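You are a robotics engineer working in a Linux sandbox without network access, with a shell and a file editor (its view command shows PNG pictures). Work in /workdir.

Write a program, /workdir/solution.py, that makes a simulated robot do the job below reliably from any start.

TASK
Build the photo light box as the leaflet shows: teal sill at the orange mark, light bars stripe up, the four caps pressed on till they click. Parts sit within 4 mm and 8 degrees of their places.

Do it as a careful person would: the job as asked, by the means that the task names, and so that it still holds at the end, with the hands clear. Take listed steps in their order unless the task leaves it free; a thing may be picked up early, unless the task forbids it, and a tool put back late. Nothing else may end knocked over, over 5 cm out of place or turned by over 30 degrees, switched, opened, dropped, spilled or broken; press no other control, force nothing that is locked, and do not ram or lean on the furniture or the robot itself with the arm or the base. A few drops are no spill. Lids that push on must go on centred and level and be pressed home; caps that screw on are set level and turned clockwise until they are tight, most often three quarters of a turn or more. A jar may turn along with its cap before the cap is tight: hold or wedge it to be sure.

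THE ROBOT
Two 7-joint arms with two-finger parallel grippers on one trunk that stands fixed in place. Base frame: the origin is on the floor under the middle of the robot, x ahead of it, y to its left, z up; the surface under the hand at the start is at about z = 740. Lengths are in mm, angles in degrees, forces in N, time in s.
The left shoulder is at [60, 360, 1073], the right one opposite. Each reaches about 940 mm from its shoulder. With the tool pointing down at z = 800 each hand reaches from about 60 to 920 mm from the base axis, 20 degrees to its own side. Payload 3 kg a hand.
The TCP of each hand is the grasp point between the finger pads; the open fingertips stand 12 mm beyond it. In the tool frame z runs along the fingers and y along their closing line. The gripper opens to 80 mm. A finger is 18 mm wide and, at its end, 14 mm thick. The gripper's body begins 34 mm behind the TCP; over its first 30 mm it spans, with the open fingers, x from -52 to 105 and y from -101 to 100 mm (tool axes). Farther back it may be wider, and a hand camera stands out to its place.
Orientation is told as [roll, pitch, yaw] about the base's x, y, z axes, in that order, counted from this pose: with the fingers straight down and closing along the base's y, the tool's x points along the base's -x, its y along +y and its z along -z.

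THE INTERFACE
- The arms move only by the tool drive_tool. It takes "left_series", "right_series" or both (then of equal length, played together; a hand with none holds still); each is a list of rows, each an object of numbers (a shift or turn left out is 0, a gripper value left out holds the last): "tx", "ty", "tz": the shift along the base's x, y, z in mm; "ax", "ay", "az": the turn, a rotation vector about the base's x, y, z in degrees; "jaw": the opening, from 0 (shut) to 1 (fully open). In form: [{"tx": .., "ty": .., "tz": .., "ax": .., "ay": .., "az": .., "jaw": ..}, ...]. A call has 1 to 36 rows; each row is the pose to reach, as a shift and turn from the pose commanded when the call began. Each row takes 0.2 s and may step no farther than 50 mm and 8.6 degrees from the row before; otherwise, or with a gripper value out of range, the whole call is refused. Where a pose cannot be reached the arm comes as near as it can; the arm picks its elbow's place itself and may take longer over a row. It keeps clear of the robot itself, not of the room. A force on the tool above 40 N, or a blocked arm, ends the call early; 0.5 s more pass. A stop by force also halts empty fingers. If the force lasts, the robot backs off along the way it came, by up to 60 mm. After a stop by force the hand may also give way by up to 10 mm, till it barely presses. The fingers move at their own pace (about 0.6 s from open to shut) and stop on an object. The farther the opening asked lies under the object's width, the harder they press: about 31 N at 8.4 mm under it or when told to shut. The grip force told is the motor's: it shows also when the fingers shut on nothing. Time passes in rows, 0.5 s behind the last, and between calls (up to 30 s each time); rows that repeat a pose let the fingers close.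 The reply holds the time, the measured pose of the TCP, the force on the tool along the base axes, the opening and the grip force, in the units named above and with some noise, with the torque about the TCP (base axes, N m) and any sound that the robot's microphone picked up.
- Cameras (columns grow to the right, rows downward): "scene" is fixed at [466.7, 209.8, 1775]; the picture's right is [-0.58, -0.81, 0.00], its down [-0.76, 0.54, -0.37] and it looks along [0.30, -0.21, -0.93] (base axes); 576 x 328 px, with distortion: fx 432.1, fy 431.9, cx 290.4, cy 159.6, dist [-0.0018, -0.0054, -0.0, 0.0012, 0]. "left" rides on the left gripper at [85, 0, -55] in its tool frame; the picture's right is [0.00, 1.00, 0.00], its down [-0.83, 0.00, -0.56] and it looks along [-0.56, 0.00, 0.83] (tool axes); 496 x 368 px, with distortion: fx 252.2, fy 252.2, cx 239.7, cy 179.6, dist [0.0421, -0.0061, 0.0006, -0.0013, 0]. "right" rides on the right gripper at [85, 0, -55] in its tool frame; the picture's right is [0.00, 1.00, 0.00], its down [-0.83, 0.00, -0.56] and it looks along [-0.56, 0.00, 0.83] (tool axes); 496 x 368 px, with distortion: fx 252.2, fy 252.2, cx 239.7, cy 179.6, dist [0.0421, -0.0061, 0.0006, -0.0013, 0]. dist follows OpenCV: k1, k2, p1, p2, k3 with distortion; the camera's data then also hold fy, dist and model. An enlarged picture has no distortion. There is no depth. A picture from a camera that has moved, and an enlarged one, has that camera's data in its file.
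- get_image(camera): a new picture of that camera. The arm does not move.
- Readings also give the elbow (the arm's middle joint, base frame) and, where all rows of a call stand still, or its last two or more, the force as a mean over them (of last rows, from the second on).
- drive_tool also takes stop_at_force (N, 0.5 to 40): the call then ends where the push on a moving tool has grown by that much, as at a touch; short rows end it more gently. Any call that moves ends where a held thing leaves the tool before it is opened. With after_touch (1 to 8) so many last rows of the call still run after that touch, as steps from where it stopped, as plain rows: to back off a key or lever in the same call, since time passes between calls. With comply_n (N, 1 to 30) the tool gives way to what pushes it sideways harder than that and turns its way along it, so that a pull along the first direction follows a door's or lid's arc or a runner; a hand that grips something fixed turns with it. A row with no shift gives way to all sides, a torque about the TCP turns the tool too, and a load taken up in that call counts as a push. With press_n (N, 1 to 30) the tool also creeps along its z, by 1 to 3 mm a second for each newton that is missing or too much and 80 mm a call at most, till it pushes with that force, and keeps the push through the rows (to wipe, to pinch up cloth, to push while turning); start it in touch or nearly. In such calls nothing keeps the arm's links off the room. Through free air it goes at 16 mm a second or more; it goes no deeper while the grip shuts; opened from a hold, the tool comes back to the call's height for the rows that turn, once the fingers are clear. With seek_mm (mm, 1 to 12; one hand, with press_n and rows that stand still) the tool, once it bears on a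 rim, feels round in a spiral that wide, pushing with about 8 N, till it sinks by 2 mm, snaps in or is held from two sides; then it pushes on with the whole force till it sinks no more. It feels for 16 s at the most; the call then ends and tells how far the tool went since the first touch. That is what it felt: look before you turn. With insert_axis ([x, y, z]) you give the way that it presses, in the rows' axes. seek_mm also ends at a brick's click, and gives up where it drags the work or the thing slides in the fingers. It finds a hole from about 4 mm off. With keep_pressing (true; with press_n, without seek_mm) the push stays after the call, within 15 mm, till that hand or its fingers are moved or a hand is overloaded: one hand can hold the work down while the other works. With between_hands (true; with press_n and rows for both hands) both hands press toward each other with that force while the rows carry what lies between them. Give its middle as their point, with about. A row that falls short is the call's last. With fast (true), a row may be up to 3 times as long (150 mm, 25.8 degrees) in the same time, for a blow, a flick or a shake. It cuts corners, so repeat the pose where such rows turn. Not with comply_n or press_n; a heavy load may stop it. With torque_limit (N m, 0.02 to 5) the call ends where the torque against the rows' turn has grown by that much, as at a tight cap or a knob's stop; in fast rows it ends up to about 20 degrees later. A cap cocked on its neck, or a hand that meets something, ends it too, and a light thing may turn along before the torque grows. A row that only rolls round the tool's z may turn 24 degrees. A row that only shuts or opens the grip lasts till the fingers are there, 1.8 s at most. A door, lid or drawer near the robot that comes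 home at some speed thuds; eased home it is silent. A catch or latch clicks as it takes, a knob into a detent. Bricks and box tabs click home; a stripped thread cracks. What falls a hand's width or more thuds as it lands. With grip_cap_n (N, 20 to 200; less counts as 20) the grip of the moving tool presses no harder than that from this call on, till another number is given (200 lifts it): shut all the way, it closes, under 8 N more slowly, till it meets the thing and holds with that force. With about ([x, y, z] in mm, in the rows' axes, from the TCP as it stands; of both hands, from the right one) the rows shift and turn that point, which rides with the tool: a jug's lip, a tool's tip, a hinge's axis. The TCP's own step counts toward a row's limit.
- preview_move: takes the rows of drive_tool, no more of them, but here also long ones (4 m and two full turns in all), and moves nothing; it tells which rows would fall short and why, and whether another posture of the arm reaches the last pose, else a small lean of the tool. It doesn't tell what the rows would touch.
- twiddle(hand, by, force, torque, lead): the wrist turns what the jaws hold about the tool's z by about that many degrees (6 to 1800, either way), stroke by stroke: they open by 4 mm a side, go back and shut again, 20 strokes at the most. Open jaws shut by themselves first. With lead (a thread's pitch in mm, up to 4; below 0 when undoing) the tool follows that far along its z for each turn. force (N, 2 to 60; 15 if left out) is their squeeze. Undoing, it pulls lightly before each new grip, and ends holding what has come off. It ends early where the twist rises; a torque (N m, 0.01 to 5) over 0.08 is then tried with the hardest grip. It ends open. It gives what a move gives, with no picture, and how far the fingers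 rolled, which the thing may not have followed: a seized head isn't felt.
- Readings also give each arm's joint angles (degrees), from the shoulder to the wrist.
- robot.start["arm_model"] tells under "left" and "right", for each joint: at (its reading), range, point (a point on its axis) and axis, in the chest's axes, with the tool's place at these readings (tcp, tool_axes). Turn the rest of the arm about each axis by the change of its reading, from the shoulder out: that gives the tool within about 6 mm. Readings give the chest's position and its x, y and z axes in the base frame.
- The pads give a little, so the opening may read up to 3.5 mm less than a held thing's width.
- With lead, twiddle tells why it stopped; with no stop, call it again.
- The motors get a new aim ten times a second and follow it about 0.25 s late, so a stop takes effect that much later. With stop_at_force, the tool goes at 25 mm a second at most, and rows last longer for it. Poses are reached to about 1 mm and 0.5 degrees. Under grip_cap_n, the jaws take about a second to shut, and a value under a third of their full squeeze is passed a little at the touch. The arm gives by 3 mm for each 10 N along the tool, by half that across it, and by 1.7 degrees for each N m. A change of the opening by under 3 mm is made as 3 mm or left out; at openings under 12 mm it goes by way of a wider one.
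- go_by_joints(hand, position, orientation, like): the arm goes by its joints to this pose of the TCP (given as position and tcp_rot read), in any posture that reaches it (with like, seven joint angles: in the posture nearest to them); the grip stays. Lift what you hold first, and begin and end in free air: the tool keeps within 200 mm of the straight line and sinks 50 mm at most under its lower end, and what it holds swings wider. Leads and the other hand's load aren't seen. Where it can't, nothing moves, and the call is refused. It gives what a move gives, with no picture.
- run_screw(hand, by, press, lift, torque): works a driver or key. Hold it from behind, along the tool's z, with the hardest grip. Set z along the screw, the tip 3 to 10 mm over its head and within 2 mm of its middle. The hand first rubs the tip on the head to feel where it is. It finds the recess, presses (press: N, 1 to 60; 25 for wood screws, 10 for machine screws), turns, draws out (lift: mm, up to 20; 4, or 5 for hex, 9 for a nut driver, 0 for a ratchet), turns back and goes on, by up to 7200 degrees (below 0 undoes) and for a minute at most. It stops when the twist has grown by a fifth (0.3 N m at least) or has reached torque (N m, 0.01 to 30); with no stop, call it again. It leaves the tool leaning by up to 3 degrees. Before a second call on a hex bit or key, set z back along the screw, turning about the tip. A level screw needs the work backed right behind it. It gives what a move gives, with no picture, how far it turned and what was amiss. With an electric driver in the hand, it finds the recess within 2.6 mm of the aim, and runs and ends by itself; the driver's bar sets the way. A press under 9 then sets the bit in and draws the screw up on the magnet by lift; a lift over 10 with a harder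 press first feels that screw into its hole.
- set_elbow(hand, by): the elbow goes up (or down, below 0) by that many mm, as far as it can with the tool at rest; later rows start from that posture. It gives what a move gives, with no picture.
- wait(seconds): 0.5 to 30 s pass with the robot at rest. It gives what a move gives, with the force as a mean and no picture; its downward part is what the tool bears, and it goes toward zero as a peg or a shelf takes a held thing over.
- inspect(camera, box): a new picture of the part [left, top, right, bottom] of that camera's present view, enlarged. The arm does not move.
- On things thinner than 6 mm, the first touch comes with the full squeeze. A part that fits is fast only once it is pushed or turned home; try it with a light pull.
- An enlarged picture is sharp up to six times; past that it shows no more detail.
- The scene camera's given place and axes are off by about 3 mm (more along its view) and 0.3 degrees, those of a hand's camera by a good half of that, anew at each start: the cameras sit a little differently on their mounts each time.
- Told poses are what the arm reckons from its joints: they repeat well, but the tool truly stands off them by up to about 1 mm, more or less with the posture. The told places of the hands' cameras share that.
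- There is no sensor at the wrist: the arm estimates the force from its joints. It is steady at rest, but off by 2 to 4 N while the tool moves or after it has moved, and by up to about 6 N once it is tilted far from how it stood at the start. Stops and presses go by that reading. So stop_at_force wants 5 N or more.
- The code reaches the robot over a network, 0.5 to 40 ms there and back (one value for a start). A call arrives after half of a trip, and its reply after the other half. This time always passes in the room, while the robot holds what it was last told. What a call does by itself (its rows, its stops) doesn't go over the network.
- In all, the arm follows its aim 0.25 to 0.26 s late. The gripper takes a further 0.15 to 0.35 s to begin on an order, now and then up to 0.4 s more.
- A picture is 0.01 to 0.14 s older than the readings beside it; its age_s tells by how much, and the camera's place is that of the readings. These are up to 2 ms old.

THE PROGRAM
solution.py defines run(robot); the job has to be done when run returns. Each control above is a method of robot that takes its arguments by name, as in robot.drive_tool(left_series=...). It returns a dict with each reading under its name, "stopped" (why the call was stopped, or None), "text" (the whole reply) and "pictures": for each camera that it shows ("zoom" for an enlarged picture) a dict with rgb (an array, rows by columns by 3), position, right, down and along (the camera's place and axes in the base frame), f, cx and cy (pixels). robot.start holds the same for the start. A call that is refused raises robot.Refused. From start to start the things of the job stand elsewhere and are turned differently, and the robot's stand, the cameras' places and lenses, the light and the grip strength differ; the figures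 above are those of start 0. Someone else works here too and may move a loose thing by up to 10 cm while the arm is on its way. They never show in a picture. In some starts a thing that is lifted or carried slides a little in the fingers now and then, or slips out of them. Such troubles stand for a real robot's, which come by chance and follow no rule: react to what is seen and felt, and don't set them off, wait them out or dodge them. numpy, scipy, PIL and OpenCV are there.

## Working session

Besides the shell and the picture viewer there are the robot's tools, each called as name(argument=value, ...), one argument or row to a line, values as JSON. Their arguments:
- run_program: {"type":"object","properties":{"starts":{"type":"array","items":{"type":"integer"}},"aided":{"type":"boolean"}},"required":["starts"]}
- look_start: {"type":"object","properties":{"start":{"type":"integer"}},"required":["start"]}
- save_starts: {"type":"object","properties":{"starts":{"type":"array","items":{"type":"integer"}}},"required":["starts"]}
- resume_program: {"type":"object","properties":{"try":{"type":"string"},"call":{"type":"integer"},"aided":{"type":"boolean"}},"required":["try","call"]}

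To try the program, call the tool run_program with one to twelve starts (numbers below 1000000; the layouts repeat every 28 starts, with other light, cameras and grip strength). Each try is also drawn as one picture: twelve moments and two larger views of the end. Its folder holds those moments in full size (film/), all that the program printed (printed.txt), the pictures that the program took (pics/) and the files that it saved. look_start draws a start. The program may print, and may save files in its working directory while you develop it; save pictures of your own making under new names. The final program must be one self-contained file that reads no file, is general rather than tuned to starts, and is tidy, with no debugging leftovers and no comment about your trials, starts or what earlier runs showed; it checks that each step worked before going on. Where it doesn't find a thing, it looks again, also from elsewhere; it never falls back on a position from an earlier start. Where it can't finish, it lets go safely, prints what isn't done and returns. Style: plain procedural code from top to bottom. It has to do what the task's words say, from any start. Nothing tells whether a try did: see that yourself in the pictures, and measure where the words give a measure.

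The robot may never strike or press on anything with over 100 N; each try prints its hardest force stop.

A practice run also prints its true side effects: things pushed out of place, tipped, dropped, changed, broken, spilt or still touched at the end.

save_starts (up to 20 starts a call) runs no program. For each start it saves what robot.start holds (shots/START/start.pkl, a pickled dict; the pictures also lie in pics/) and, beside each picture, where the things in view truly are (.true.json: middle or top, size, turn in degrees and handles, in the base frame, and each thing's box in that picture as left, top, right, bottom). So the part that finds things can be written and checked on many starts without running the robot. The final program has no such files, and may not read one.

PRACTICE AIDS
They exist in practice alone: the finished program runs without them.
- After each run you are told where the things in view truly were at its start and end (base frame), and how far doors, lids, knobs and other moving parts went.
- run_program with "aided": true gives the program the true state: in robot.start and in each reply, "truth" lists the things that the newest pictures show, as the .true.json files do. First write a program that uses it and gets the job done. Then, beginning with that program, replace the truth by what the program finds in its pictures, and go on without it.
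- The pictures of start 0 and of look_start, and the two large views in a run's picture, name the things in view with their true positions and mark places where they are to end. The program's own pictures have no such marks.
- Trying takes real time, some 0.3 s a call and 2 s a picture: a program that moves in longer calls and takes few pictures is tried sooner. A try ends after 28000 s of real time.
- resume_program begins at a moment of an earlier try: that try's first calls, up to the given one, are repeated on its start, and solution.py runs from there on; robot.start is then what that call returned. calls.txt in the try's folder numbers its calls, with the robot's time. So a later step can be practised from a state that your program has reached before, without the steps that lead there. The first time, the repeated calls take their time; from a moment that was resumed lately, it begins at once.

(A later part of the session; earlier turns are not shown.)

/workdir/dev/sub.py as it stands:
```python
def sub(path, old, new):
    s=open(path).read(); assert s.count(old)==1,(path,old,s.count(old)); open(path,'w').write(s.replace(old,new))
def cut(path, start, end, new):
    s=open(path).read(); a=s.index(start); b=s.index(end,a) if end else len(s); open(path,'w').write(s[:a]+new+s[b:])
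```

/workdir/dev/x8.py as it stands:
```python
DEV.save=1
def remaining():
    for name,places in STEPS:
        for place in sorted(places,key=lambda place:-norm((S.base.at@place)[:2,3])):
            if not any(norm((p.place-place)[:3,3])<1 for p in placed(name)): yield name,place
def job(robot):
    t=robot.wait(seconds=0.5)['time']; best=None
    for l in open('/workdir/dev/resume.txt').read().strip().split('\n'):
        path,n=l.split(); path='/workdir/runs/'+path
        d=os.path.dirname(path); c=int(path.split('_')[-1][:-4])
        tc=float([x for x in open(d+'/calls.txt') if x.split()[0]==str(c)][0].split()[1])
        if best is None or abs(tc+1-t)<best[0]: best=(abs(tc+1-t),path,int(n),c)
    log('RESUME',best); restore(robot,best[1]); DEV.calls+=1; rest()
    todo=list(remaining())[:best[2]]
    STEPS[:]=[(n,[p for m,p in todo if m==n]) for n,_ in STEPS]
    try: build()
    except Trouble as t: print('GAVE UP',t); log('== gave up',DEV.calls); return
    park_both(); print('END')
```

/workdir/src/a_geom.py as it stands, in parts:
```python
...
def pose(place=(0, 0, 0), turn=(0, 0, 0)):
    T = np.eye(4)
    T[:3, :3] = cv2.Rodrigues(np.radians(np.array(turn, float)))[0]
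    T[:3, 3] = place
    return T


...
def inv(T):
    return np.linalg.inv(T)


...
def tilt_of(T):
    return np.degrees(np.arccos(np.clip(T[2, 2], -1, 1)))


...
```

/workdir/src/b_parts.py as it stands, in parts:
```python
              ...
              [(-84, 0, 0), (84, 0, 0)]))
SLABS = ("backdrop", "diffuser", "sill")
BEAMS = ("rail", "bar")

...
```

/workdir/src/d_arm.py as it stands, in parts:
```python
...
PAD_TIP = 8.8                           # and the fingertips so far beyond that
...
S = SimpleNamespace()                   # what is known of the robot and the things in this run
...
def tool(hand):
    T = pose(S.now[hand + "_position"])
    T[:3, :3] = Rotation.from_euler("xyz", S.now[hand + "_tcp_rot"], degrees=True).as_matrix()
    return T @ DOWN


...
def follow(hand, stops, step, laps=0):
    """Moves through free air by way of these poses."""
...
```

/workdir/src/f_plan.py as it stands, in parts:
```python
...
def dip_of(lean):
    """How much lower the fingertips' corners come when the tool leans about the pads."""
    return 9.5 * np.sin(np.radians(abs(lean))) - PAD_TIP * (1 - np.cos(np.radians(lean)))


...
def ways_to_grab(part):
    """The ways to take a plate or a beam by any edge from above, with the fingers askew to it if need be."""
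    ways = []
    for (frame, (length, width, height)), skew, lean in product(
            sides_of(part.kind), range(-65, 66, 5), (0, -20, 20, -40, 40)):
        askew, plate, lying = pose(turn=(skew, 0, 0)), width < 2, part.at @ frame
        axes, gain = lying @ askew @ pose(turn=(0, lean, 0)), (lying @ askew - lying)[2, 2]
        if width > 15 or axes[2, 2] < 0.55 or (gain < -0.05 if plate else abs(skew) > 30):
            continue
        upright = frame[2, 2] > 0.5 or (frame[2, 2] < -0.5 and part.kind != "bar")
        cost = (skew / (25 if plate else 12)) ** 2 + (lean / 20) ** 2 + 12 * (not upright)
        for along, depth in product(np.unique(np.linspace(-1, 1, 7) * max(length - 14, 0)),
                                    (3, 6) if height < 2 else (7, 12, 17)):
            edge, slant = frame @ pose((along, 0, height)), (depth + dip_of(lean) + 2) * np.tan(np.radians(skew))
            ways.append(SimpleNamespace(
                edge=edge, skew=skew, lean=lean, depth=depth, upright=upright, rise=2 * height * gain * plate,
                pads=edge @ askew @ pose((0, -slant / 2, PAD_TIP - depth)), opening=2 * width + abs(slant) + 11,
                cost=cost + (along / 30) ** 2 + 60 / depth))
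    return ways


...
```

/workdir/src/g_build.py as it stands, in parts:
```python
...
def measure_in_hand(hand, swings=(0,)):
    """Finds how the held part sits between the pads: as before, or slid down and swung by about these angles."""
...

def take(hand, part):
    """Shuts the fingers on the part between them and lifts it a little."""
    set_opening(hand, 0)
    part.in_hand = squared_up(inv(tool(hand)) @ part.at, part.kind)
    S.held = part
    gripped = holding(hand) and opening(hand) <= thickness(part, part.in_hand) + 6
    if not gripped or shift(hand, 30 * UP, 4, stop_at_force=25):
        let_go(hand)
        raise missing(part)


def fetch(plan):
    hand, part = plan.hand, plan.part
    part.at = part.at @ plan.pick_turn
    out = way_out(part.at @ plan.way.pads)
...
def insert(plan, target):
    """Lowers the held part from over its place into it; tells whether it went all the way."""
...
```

```bash
cd /workdir && python3 - <<'E'
import sys; sys.path.insert(0,'dev')
from sub import *
sub('src/f_plan.py','''            edge, slant = frame @ pose((along, 0, height)), (depth + dip_of(lean) + 2) * np.tan(np.radians(skew))
            ways.append(SimpleNamespace(
                edge=edge, skew=skew, lean=lean, depth=depth, upright=upright, rise=2 * height * gain * plate,
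                pads=edge @ askew @ pose((0, -slant / 2, PAD_TIP - depth)), opening=2 * width + abs(slant) + 11,
                cost=cost + (along / 30) ** 2 + 60 / depth))
''','''            edge, bite, slope = frame @ pose((along, 0, height)), depth + dip_of(lean), np.tan(np.radians(skew))
            ways.append(SimpleNamespace(
                edge=edge, skew=skew, lean=lean, depth=depth, upright=upright, rise=2 * height * gain * plate,
                pads=edge @ askew @ pose((0, (0.8 - bite / 2) * slope, PAD_TIP - depth)),
                opening=2 * width + (bite + 2) * abs(slope) + 11, cost=cost + (along / 30) ** 2 + 60 / depth))
''')
E
grep -n -B6 -A12 "backdrop slipped" runs/042_start206/log.txt | cut -c1-200; echo; grep -n -B6 -A6 "diffuser slipped" runs/042_start206/log.txt | cut -c1-200;  grep -n -B6 -A6 "backdrop slipped" runs/036_start125/log.txt | cut -c1-200
```

```text
131-  fit111 measure sup 0.62 at [866.85 358.62 749.96] d [-0.32 -0.54  2.52] [-0.23  0.01 -0.03]
132-  fit112 measure sup 0.70 at [866.69 358.95 747.33] d [-0.01 -0.19 -0.1 ] [-0.02  0.    0.1 ]
133-  fit113 measure_in_hand sup 0.71 at [872.63 358.16 777.64] d [ 0.15  0.26 -0.17] [-0.26 -0.39 -0.12]
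134-  fit114 measure_in_hand sup 0.74 at [872.68 358.17 777.1 ] d [-0.42  0.49  1.26] [-0.25 -0.29 -0.21]
135-  fit115 measure_in_hand sup 0.70 at [872.38 358.38 775.36] d [-0.47  0.74  5.53] [-0.28 -0.21  0.2 ]
136-  STOP 273 stopped in row 5 (left hand): the held thing left the tool
137:PRINT Trying again: the backdrop slipped out of the fingers.
138-== checkpoint lost backdrop call 276 t 320.1
139-FOUND backdrop [934.07 351.76 745.42] tilt 85 14s ('err', array([ 0.07,  0.76, -0.58]), 95)
140-== checkpoint found backdrop call 310 t 348.7
141-== checkpoint lost backdrop call 310 t 348.7
142-FOUND backdrop [933.76 352.08 746.27] tilt 85 28s ('err', array([-0.24,  1.08,  0.27]), 95)
143-== checkpoint found backdrop call 376 t 403.9
144-PLAN diffuser left 0.2 0 [ 0.  0. 95.] 0 0
145-  fit116 measure sup 0.94 at [757.56 370.53 748.25] d [ 1.18 -5.59  0.31] [-3.63 -0.05 -0.01]
146-  fit117 measure sup 0.84 at [757.48 370.21 749.07] d [-0.32 -0.01  0.82] [-0.14  0.    0.  ]
147-  fit118 measure sup 0.87 at [757.53 370.4  748.52] d [-0.13 -0.    0.27] [-0.08  0.01 -0.04]
148-  fit119 measure_in_hand sup 0.85 at [758.19 370.66 779.33] d [-0.41  0.07  0.18] [-0.12 -0.56  0.06]
149-  fit120 measure_in_hand sup 0.85 at [758.17 370.65 779.42] d [-0.41  0.2   2.27] [-0.12 -0.07  0.03]

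167-  fit132 measure sup 0.69 at [812.07 365.13 747.93] d [ 0.04 -0.27 -0.17] [-0.05 -0.    0.12]
168-  fit133 measure_in_hand sup 0.71 at [811.93 364.86 777.93] d [0.54 0.1  0.3 ] [ 0.19 -0.62 -0.02]
169-  fit134 measure_in_hand sup 0.71 at [811.86 364.8  778.69] d [0.73 0.23 3.05] [ 0.13 -0.12 -0.13]
170-  fit135 measure_in_hand sup 0.70 at [811.84 364.83 778.31] d [0.63 0.57 8.66] [ 0.13 -0.17 -0.1 ]
171-  STOP 429 stopped in row 6 (left hand): the held thing left the tool
172-  TEXT 429 heard: thud
173:PRINT Trying again: the diffuser slipped out of the fingers.
174-== checkpoint lost diffuser call 432 t 487.3
175-FOUND diffuser [761.55 371.28 763.99] tilt 90 15s ('err', array([-0.45,  0.28,  0.99]), 90)
176-== checkpoint found diffuser call 466 t 515.7
177-GRAB diffuser left cost 31 skew 65 lean 0 depth 7 rise 126 upright False open 33 tooltilt 25 edge [769.1  440.37 763.72] call 466
178-  fit136 measure sup 0.91 at [709.72 376.37 763.16] d [-0.58 -0.95  0.43] [-0.36  0.19 -0.01]
179-  fit137 measure sup 0.81 at [710.87 376.61 763.48] d [0.36 0.32 1.12] [ 0.35 -0.62 -0.05]
137-  fit119 measure sup 0.85 at [855.14 234.38 748.95] d [-0.68 -0.22  0.37] [ 0.02 -0.01 -0.03]
138-  fit120 measure sup 0.79 at [855.22 234.43 749.36] d [-0.73 -0.11  0.77] [0.07 0.04 0.  ]
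139-  fit121 measure_in_hand sup 0.93 at [861.92 234.6  779.53] d [-0.23  0.09 -0.49] [ 0.28 -0.54 -0.03]
140-  fit122 measure_in_hand sup 0.93 at [861.9  234.59 779.51] d [-0.28 -0.17  1.49] [ 0.25 -0.06 -0.05]
141-  fit123 measure_in_hand sup 0.93 at [861.86 234.45 779.32] d [-0.16 -0.94  7.21] [ 0.26  0.1  -0.09]
142-  STOP 212 stopped in row 5 (left hand): the held thing left the tool
143:PRINT Trying again: the backdrop slipped out of the fingers.
144-== checkpoint lost backdrop call 215 t 302.7
145-FOUND backdrop [824.47 303.57 798.11] tilt 41 20s ('err', array([ 0.47, -0.43,  1.11]), 41)
146-== checkpoint found backdrop call 243 t 331.4
147-PLAN backdrop left 2.2 -20 [-15.   0.  95.] 0 0
148-  fit124 measure sup 0.88 at [856.91 292.31 757.86] d [-0.28 -0.65 -0.4 ] [-0.02  0.01 -0.11]
149-  fit125 measure sup 0.78 at [856.57 293.44 758.31] d [-0.97  0.17  0.79] [ 0.08 -0.39 -0.08]
```

```bash
cd /workdir && python3 - <<'E'
import sys; sys.path.insert(0,'dev')
from sub import *
sub('src/g_build.py','''    take(hand, part)
    measure_in_hand(hand)


def let_go''','''    take(hand, part)
    measure_in_hand(hand)
    if part.kind in PANELS and tilt_of(part.at) < 10:
        lean_inward(hand)


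def lean_inward(hand):
    """Leans the held panel's top toward the robot, so that it cannot topple off the far side of its tray."""
    at = tool(hand) @ S.held.in_hand
    lean = pose(turn=(8 * np.sign(at[:3, 1] @ at[:3, 3]), 0, 0))
    follow(hand, [at @ lean @ inv(S.held.in_hand)], 8)


def let_go''')
sub('src/b_parts.py','''SLABS = ("backdrop", "diffuser", "sill")
''','''PANELS = ("backdrop", "diffuser")
SLABS = PANELS + ("sill",)
''')
E
grep -n "checkpoint" runs/042_start206/log.txt | head; echo "042_start206/state_$(grep 'checkpoint post' runs/042_start206/log.txt | tail -1 | awk '{print $5}').pkl 4" > dev/resume.txt; cat dev/resume.txt; dev/build.sh dev/hooks.py dev/x8.py
```

```text
53:== checkpoint plinth call 112 t 123.5
71:== checkpoint post call 147 t 162.1
88:== checkpoint post call 182 t 202.0
105:== checkpoint post call 212 t 238.4
122:== checkpoint post call 248 t 282.9
138:== checkpoint lost backdrop call 276 t 320.1
140:== checkpoint found backdrop call 310 t 348.7
141:== checkpoint lost backdrop call 310 t 348.7
143:== checkpoint found backdrop call 376 t 403.9
163:== checkpoint diffuser call 416 t 463.5
042_start206/state_248.pkl 4
built
```

resume_program(
  try="042_start206",
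  call=248,
  aided=true,
)

```text
start 206: the program ran to its end; ended at 741 s after 294 calls; force stops 0; side effects: lightbox side1 is still touched; picture: runs/048_start206/film.png
truly, at the start (base frame, mm): light box base middle [690.0, 19.0, 762.0], turned -94.0 degrees; show plinth middle [563.0, 235.0, 758.0], turned 74.0 degrees; grooved post middle [844.0, 193.0, 827.0], turned -96.0 degrees; grooved post middle [838.0, -160.0, 827.0], turned -87.0 degrees; grooved post middle [774.0, 201.0, 827.0], turned -96.0 degrees; grooved post middle [768.0, -163.0, 827.0], turned -87.0 degrees; backdrop panel middle [864.0, 359.0, 800.0], turned -96.0 degrees; diffuser panel middle [809.0, 365.0, 800.0], turned -96.0 degrees; diffuser panel middle [754.0, 371.0, 800.0], turned -96.0 degrees; front sill middle [702.0, 376.0, 762.0], turned -96.0 degrees; side rail middle [652.0, 361.0, 760.0], turned -96.0 degrees; light bar middle [636.0, -282.0, 761.0], turned -87.0 degrees; side rail middle [601.0, 366.0, 760.0], turned -96.0 degrees; light bar middle [584.0, -285.0, 761.0], turned -87.0 degrees; diffuser roof middle [803.0, -319.0, 761.0], turned -87.0 degrees; corner cap middle [703.0, -211.0, 755.0], turned -22.0 degrees
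truly, at the end (base frame, mm): light box base middle [650.0, 1.0, 762.0], turned -94.0 degrees; show plinth middle [650.0, 1.0, 783.0], turned 37.0 degrees; grooved post middle [580.0, 81.0, 825.0], turned -94.0 degrees; grooved post middle [569.0, -68.0, 825.0], turned -94.0 degrees; grooved post middle [730.0, 70.0, 825.0], turned -94.0 degrees; grooved post middle [719.0, -80.0, 825.0], turned -94.0 degrees; backdrop panel middle [724.0, -6.0, 824.0], turned -94.0 degrees; diffuser panel middle [654.0, 76.0, 824.0], turned 175.0 degrees; diffuser panel middle [659.0, 104.0, 1018.0], turned 73.0 degrees; front sill middle [699.0, 380.0, 762.0], turned -97.0 degrees; side rail middle [649.0, 364.0, 760.0], turned -96.0 degrees; light bar middle [636.0, -282.0, 761.0], turned -87.0 degrees; side rail middle [597.0, 370.0, 760.0], turned -96.0 degrees; light bar middle [584.0, -285.0, 761.0], turned -87.0 degrees; diffuser roof middle [803.0, -319.0, 761.0], turned -87.0 degrees; corner cap middle [703.0, -211.0, 755.0], turned -22.0 degrees
266 Trying again: the backdrop slipped out of the fingers.
411 Trying again: the diffuser slipped out of the fingers.
527 Trying again: the left hand did not get hold of the diffuser.
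532 Trying again: the right hand has no free way.
533 Trying again: the right hand has no free way.
534 Trying again: the right hand has no free way.
535 Trying again: the right hand has no free way.
536 Trying again: the right hand has no free way.
537 Trying again: the right hand has no free way.
538 Trying again: the right hand has no free way.
539 Trying again: the right hand has no free way.
540 Trying again: the right hand has no free way.
541 Trying again: the right hand has no free way.
542 Trying again: the right hand has no free way.
542 GAVE UP the right hand has no free way
```

```bash
cd /workdir && cat runs/048_start206/log.txt | cut -c1-220 | grep -v "^  fit" ; tail -22 runs/048_start206/joints.txt | cut -c1-200; tail -12 runs/048_start206/log.txt | cut -c1-200
```

```text
RESUME (0.0, '/workdir/runs/042_start206/state_248.pkl', 4, 248)
PLAN backdrop left 1.8 0 [ 0.  0. 95.] -4 0
  STOP 266 stopped in row 4 (left hand): the held thing left the tool
PRINT Trying again: the backdrop slipped out of the fingers.
== checkpoint lost backdrop call 269 t 312.9
FOUND backdrop [900.75 354.41 756.08] tilt 72 15s ('err', array([0.75, 0.41, 0.08]), 73)
== checkpoint found backdrop call 303 t 342.1
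  choose took 7s
DRAG backdrop left by [ -7.81 -44.32   0.  ] open 80 tooltilt 18 call 303
  STOP 308 stopped in row 14 (left hand): the force on the tool changed by as much as was asked
== checkpoint lost backdrop call 310 t 363.8
FOUND backdrop [894.3  309.68 755.35] tilt 73 15s ('err', array([ 0.3 ,  0.68, -0.65]), 73)
== checkpoint found backdrop call 343 t 389.5
GRAB backdrop left cost 17 skew -60 lean 20 depth 12 rise 72 upright True open 43 tooltilt 23 edge [836.19 262.65 771.1 ] call 343
  STOP 358 stopped in row 20 (left hand): the force on the tool changed by as much as was asked
SALVAGED 366
   lowered [-70.02   0.53 109.35  68.97   0.4  109.71] [-0.8, 1.0, 0.8]
   lowered [-69.43   0.67  90.15  69.57   0.55  90.51] [-0.3, -1.5, 1.4]
  STOP 392 stopped in row 34 (left hand): the force on the tool changed by as much as was asked
   lowered [-69.15   0.73   3.82  69.85   0.6    3.45] [-0.8, 1.0, 2.5]
   lowered [-70.     0.67   3.66  69.     0.79   2.81] [-1.8, 1.3, 10.6]
== checkpoint backdrop call 397 t 484.4
PLAN diffuser left 0.2 0 [ 0.  0. 95.] 0 0
  STOP 411 stopped in row 23 (left hand): the held thing left the tool
  TEXT 411 heard: thud
PRINT Trying again: the diffuser slipped out of the fingers.
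== checkpoint lost diffuser call 413 t 513.7
FOUND diffuser [723.12 129.95 763.07] tilt 68 13s ('err', array([0.12, 0.95, 1.07]), 67)
== checkpoint found diffuser call 444 t 540.8
PLAN diffuser left 0.2 0 [ 0.  0. 95.] 0 0
   lowered [-69.75  -0.   109.21  69.24  -0.51 109.6 ] [-1.1, 1.7, 0.8]
   lowered [-70.02  -0.62  89.93  68.97   0.08  90.08] [-1.0, 0.9, -0.4]
   lowered [-69.92  -0.64   1.72  69.08   0.3    0.89] [-0.6, 0.5, 6.2]
== checkpoint diffuser call 490 t 601.6
GRAB diffuser left cost 26 skew -65 lean 0 depth 12 rise 119 upright False open 44 tooltilt 34 edge [652.62 126.04 766.17] call 490
HANDOVER left 502
  handed 2.6
HANDOVER right 517
PRINT Trying again: the left hand did not get hold of the diffuser.
PRINT Trying again: the right hand has no free way.
PRINT Trying again: the right hand has no free way.
PRINT Trying again: the right hand has no free way.
PRINT Trying again: the right hand has no free way.
PRINT Trying again: the right hand has no free way.
PRINT Trying again: the right hand has no free way.
PRINT Trying again: the right hand has no free way.
PRINT Trying again: the right hand has no free way.
PRINT Trying again: the right hand has no free way.
PRINT Trying again: the right hand has no free way.
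PRINT Trying again: the right hand has no free way.
PRINT GAVE UP the right hand has no free way
== gave up 542
517 drive_tool [648.8, 53.3, 1049.3] [38.9, 62.5, -54.7] [23.6, 22.3, 3.5, 105.1, 91.1, 50.1, 40.3] [-5.9, 1.3, -3.5] 2.6
519 drive_tool [646.5, 70.4, 1058.9] [-38.2, -62.2, 125.0] [25.4, 22.5, 3.4, 103.4, 90.2, 48.8, -137.5] [-5.3, -1.0, -2.3] 2.6
520 drive_tool [646.5, 70.3, 1058.9] [-38.1, -62.2, 124.9] [25.4, 22.5, 3.4, 103.4, 90.2, 48.7, -137.5] [-5.3, -1.2, -2.3] 2.6
522 drive_tool [646.5, 70.3, 1058.8] [-38.1, -62.2, 124.9] [25.4, 22.5, 3.4, 103.4, 90.2, 48.7, -137.5] [-6.3, 0.6, -4.1] 2.6
523 wait [646.5, 70.3, 1058.8] [-38.1, -62.2, 124.9] [25.4, 22.5, 3.4, 103.4, 90.2, 48.7, -137.5] [-6.3, 0.7, -4.0] 2.6
525 drive_tool [646.6, 70.2, 1058.8] [-38.1, -62.2, 124.9] [25.4, 22.5, 3.4, 103.4, 90.2, 48.7, -137.5] [-6.0, 0.4, -3.5] 2.6
526 drive_tool [646.4, 70.3, 1058.9] [-38.1, -62.2, 124.9] [25.4, 22.5, 3.4, 103.4, 90.2, 48.7, -137.5] [-6.4, 0.4, -3.7] 2.6
527 drive_tool [646.4, 70.2, 1058.7] [-37.9, -62.1, 124.8] [25.4, 22.5, 3.4, 103.4, 90.0, 48.7, -137.4] [-6.1, 0.1, -4.7] 2.6
528 wait [646.5, 70.2, 1058.7] [-38.0, -62.1, 124.8] [25.4, 22.5, 3.4, 103.4, 90.1, 48.7, -137.4] [-6.1, -0.1, -4.7] 2.6
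529 drive_tool [646.5, 70.3, 1058.8] [-38.1, -62.2, 124.9] [25.4, 22.5, 3.4, 103.4, 90.2, 48.7, -137.5] [-5.9, 0.8, -4.2] 2.6
530 drive_tool [646.6, 70.3, 1058.8] [-38.1, -62.2, 124.9] [25.4, 22.5, 3.4, 103.4, 90.2, 48.7, -137.5] [-6.0, 0.6, -5.3] 2.6
532 drive_tool [646.5, 70.4, 1058.8] [-38.1, -62.2, 124.9] [25.4, 22.5, 3.4, 103.4, 90.2, 48.7, -137.5] [-6.4, -0.2, -2.9] 2.6
533 wait [646.5, 70.3, 1058.8] [-38.1, -62.2, 124.9] [25.4, 22.5, 3.4, 103.4, 90.2, 48.7, -137.5] [-6.2, -0.6, -2.8] 2.6
534 wait [646.5, 70.3, 1058.8] [-38.1, -62.2, 124.9] [25.4, 22.5, 3.4, 103.4, 90.2, 48.7, -137.5] [-6.4, -0.3, -2.9] 2.6
535 wait [646.5, 70.3, 1058.8] [-38.1, -62.2, 124.9] [25.4, 22.5, 3.4, 103.4, 90.2, 48.7, -137.5] [-6.2, -0.2, -2.7] 2.6
536 wait [646.5, 70.3, 1058.8] [-38.1, -62.2, 124.9] [25.4, 22.5, 3.4, 103.4, 90.2, 48.7, -137.5] [-6.4, -0.3, -2.7] 2.6
537 wait [646.5, 70.3, 1058.8] [-38.1, -62.2, 124.9] [25.4, 22.5, 3.4, 103.4, 90.2, 48.7, -137.5] [-6.3, -0.3, -2.7] 2.6
538 wait [646.5, 70.3, 1058.8] [-38.1, -62.2, 124.9] [25.4, 22.5, 3.4, 103.4, 90.2, 48.7, -137.5] [-6.4, -0.3, -2.9] 2.6
539 wait [646.5, 70.3, 1058.8] [-38.1, -62.2, 124.9] [25.4, 22.5, 3.4, 103.4, 90.2, 48.7, -137.5] [-6.5, -0.4, -2.9] 2.6
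540 wait [646.5, 70.3, 1058.8] [-38.1, -62.2, 124.9] [25.4, 22.5, 3.4, 103.4, 90.2, 48.7, -137.5] [-6.7, -0.4, -2.9] 2.6
541 wait [646.4, 70.3, 1058.8] [-38.1, -62.2, 124.9] [25.4, 22.5, 3.4, 103.4, 90.2, 48.7, -137.5] [-6.7, -0.5, -2.8] 2.6
542 wait [646.5, 70.3, 1058.8] [-38.1, -62.2, 124.9] [25.4, 22.5, 3.4, 103.4, 90.2, 48.7, -137.5] [-6.6, -0.4, -2.9] 2.6
PRINT Trying again: the right hand has no free way.
PRINT Trying again: the right hand has no free way.
PRINT Trying again: the right hand has no free way.
PRINT Trying again: the right hand has no free way.
PRINT Trying again: the right hand has no free way.
PRINT Trying again: the right hand has no free way.
PRINT Trying again: the right hand has no free way.
PRINT Trying again: the right hand has no free way.
PRINT Trying again: the right hand has no free way.
PRINT Trying again: the right hand has no free way.
PRINT GAVE UP the right hand has no free way
== gave up 542
```

View /workdir/runs/048_start206/film.png

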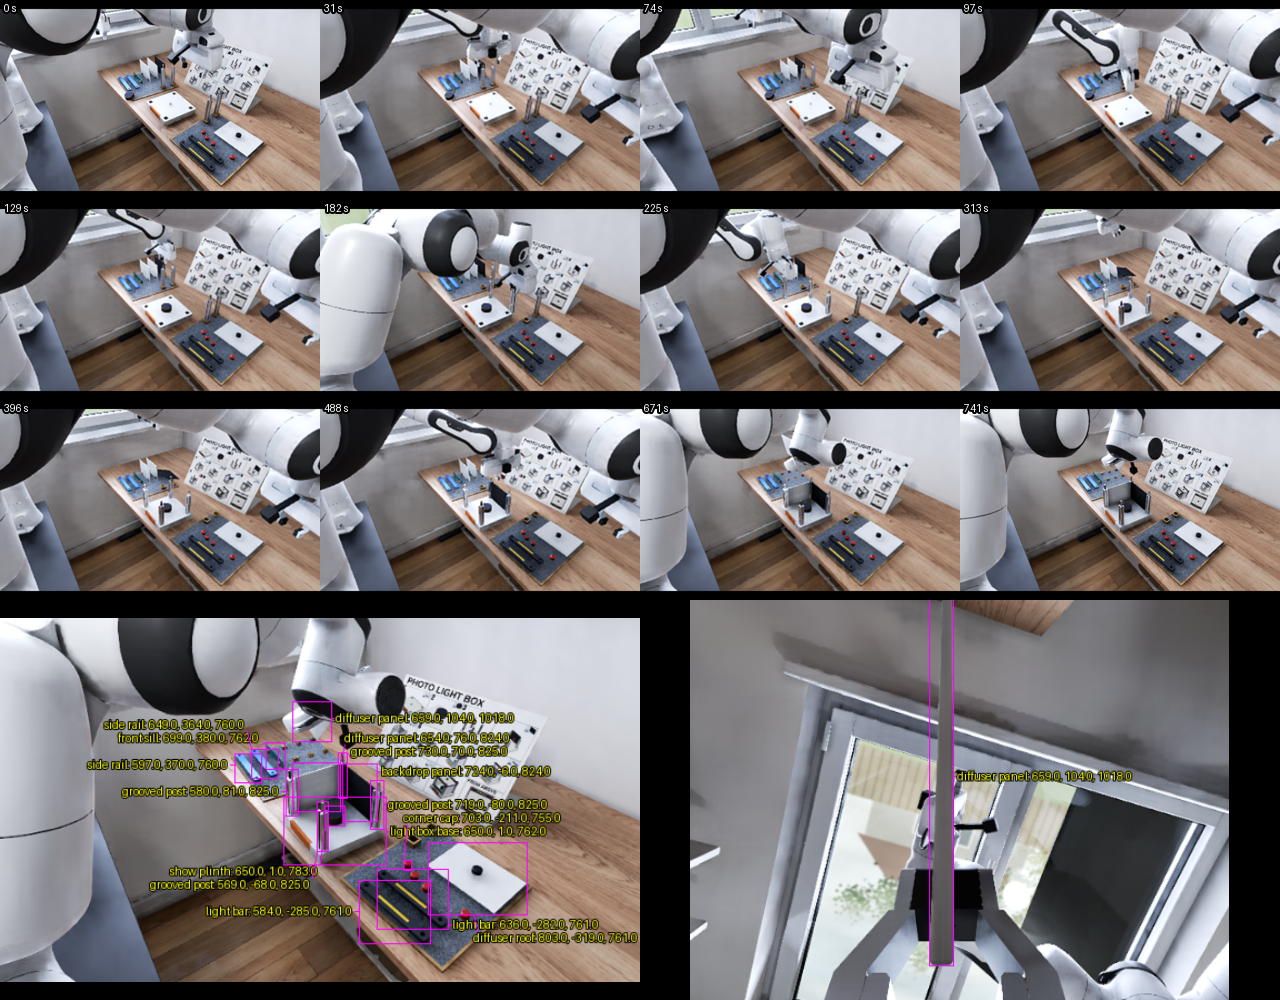

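```bash
cd /workdir && grep -A8 "^GRAB diffuser" runs/048_start206/log.txt | cut -c1-200; sed -n '/HANDOVER right/,/no free way/p' runs/048_start206/log.txt | cut -c1-200; awk '$1>=500 && $1<=533' runs/048_start206/calls.txt | cut -c1-200; tail -3 runs/048_start206/truth.txt | cut -c1-400; ls runs/048_start206/*.jpg | tail -3
```

```text
GRAB diffuser left cost 26 skew -65 lean 0 depth 12 rise 119 upright False open 44 tooltilt 34 edge [652.62 126.04 766.17] call 490
  fit45 measure sup 0.79 at [728.53 178.71 739.94] d [-0.75 -3.   -1.65] [-0.8   0.6  -1.34]
  fit46 measure sup 0.60 at [728.56 177.36 740.81] d [0.19 0.28 1.57] [0.46 0.   0.11]
  fit47 measure sup 0.62 at [728.67 178.62 740.01] d [0.15 0.04 0.09] [ 0.07 -0.08 -0.01]
HANDOVER left 502
  fit48 hand_over sup 0.34 at [ 640.58   91.31 1072.93] d [0.13 0.23 5.43] [ 0.07 -4.8   0.77]
  handed 2.6
HANDOVER right 517
  fit49 hand_over sup 0.55 at [ 661.42   78.76 1005.43] d [ 1.11  0.54 -3.58] [-0.76 -3.7   0.26]
HANDOVER right 517
  fit49 hand_over sup 0.55 at [ 661.42   78.76 1005.43] d [ 1.11  0.54 -3.58] [-0.76 -3.7   0.26]
PRINT Trying again: the left hand did not get hold of the diffuser.
PRINT Trying again: the right hand has no free way.
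500 635.3 s drive_tool
501 636.3 s drive_tool
502 638.4 s drive_tool
503 638.5 s preview_move
504 646.2 s drive_tool
505 648.8 s drive_tool
506 649.9 s drive_tool
507 649.9 s preview_move
508 655.0 s drive_tool
509 656.1 s wait
510 656.1 s inspect
511 657.7 s drive_tool
512 660.9 s drive_tool
513 662.2 s drive_tool
514 663.7 s drive_tool
515 665.5 s drive_tool
516 665.5 s preview_move
517 670.6 s drive_tool
518 670.6 s preview_move
519 677.4 s drive_tool
520 678.9 s drive_tool
521 678.9 s preview_move
522 684.0 s drive_tool
523 685.1 s wait
524 685.1 s inspect
525 686.7 s drive_tool
526 689.9 s drive_tool
527 691.2 s drive_tool
528 693.2 s wait
529 694.5 s drive_tool
530 696.3 s drive_tool
531 696.3 s preview_move
532 701.4 s drive_tool
533 705.5 s wait
497 fit46 tNone held None: light box base [650.0, 1.0, 762.0] -94.0 0; show plinth [650.0, 1.0, 783.0] 38.0 0; grooved post [581.0, 82.0, 825.0] -94.0 0; grooved post [569.0, -68.0, 825.0] -94.0 0; grooved post [730.0, 70.0, 826.0] -95.0 0; grooved post [719.0, -79.0, 825.0] -94.0 0; backdrop panel [725.0, -5.0, 824.0] -94.0 0; diffuser panel [656.0, 76.0, 824.0] 176.0 0; diffuser panel [724.0, 12
510 fit48 tNone held diffuser: light box base [650.0, 1.0, 762.0] -94.0 0; show plinth [650.0, 1.0, 783.0] 37.0 0; grooved post [580.0, 81.0, 825.0] -94.0 0; grooved post [569.0, -68.0, 825.0] -94.0 0; grooved post [730.0, 70.0, 825.0] -94.0 0; grooved post [719.0, -80.0, 825.0] -94.0 0; backdrop panel [724.0, -6.0, 824.0] -94.0 0; diffuser panel [654.0, 76.0, 824.0] 175.0 0; diffuser panel [645.0
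524 fit49 tNone held diffuser: light box base [650.0, 1.0, 762.0] -94.0 0; show plinth [650.0, 1.0, 783.0] 37.0 0; grooved post [580.0, 81.0, 825.0] -94.0 0; grooved post [569.0, -68.0, 825.0] -94.0 0; grooved post [730.0, 70.0, 825.0] -94.0 0; grooved post [719.0, -80.0, 825.0] -94.0 0; backdrop panel [724.0, -6.0, 824.0] -94.0 0; diffuser panel [654.0, 76.0, 824.0] 175.0 0; diffuser panel [659.0
runs/048_start206/fit047.jpg
runs/048_start206/fit048.jpg
runs/048_start206/fit049.jpg
```

```bash
cd /workdir && python3 - <<'E'
import cv2,numpy as np
ims=[cv2.imread(f'runs/048_start206/fit0{n}.jpg') for n in (48,49)]
cv2.imwrite('/tmp/a.png',np.hstack([cv2.resize(i,None,fx=1.4,fy=1.4) for i in ims]))
E
grep -E "^(510|524) " runs/048_start206/truth.txt | tr ';' '\n' | grep -i "diffuser p"; awk '$1>=498 && $1<=517' runs/048_start206/joints.txt | cut -c1-200
```

```text
 diffuser panel [654.0, 76.0, 824.0] 175.0 0
 diffuser panel [645.0, 108.0, 1055.0] 88.0 164
 diffuser panel [654.0, 76.0, 824.0] 175.0 0
 diffuser panel [659.0, 105.0, 1018.0] 73.0 49
498 drive_tool [664.3, 128.4, 773.2] [26.3, -22.6, -96.7] [-9.7, 48.4, 32.1, 119.4, 16.5, -12.2, -101.4] [-2.6, 3.5, 4.8] 15.8
499 drive_tool [664.9, 129.9, 841.2] [25.5, -22.7, -96.2] [-10.1, 37.2, 33.5, 122.8, 24.3, -5.1, -103.2] [2.7, 4.3, -0.2] 5.3
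500 drive_tool [664.1, 127.5, 888.5] [25.3, -22.9, -96.7] [-10.9, 30.1, 34.2, 124.4, 24.5, 0.4, -100.7] [0.0, 1.4, 1.8] 2.7
501 drive_tool [664.0, 127.6, 888.5] [25.3, -22.9, -96.6] [-10.9, 30.1, 34.3, 124.4, 24.5, 0.4, -100.7] [-0.3, 1.5, 2.2] 2.7
502 drive_tool [663.7, 128.0, 918.4] [24.7, -22.7, -96.5] [-10.6, 25.4, 33.6, 124.7, 24.2, 4.8, -98.4] [-0.4, 2.9, -0.4] 1.9
504 drive_tool [651.5, 177.4, 1049.4] [-53.7, 37.4, 33.8] [-22.7, 12.6, 29.0, 118.4, 70.5, 57.7, 12.9] [-0.3, 0.0, -1.4] 1.9
505 drive_tool [648.9, 186.6, 1049.6] [-38.0, 61.9, 55.3] [-24.1, 14.7, 27.4, 117.5, 73.0, 65.0, 36.3] [1.3, -0.2, -0.7] 1.9
506 drive_tool [648.9, 186.6, 1049.7] [-38.0, 61.9, 55.3] [-24.1, 14.7, 27.4, 117.4, 73.0, 65.0, 36.3] [1.2, -0.1, -0.7] 1.9
508 drive_tool [648.8, 186.7, 1049.7] [-38.0, 61.9, 55.3] [-24.1, 14.7, 27.4, 117.5, 73.0, 65.0, 36.3] [-0.5, 2.5, -0.8] 1.9
509 wait [648.9, 186.6, 1049.6] [-38.0, 61.9, 55.3] [-24.1, 14.7, 27.4, 117.4, 73.0, 65.0, 36.3] [-0.5, 2.5, -0.8] 1.9
511 drive_tool [648.9, 186.7, 1049.7] [-38.0, 61.9, 55.2] [-24.1, 14.7, 27.3, 117.4, 73.0, 65.0, 36.3] [-0.5, 2.6, -0.8] 1.9
512 drive_tool [648.9, 186.7, 1049.7] [-38.0, 61.9, 55.3] [-24.1, 14.7, 27.3, 117.4, 73.0, 65.0, 36.3] [-0.1, 0.9, -0.5] 1.9
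513 drive_tool [649.0, 186.7, 1049.8] [-38.2, 61.9, 55.2] [-24.1, 14.7, 27.4, 117.5, 73.2, 64.9, 36.1] [-0.6, 0.9, -0.3] 1.9
514 drive_tool [648.8, 53.4, 1049.3] [38.9, 62.5, -54.7] [23.6, 22.3, 3.5, 105.0, 91.1, 50.1, 40.3] [-4.8, -0.1, -2.7] 2.6
515 drive_tool [648.9, 53.3, 1049.2] [38.8, 62.5, -54.7] [23.6, 22.3, 3.5, 105.0, 91.1, 50.1, 40.3] [-5.4, 0.7, -2.9] 2.6
517 drive_tool [648.8, 53.3, 1049.3] [38.9, 62.5, -54.7] [23.6, 22.3, 3.5, 105.1, 91.1, 50.1, 40.3] [-5.9, 1.3, -3.5] 2.6
```

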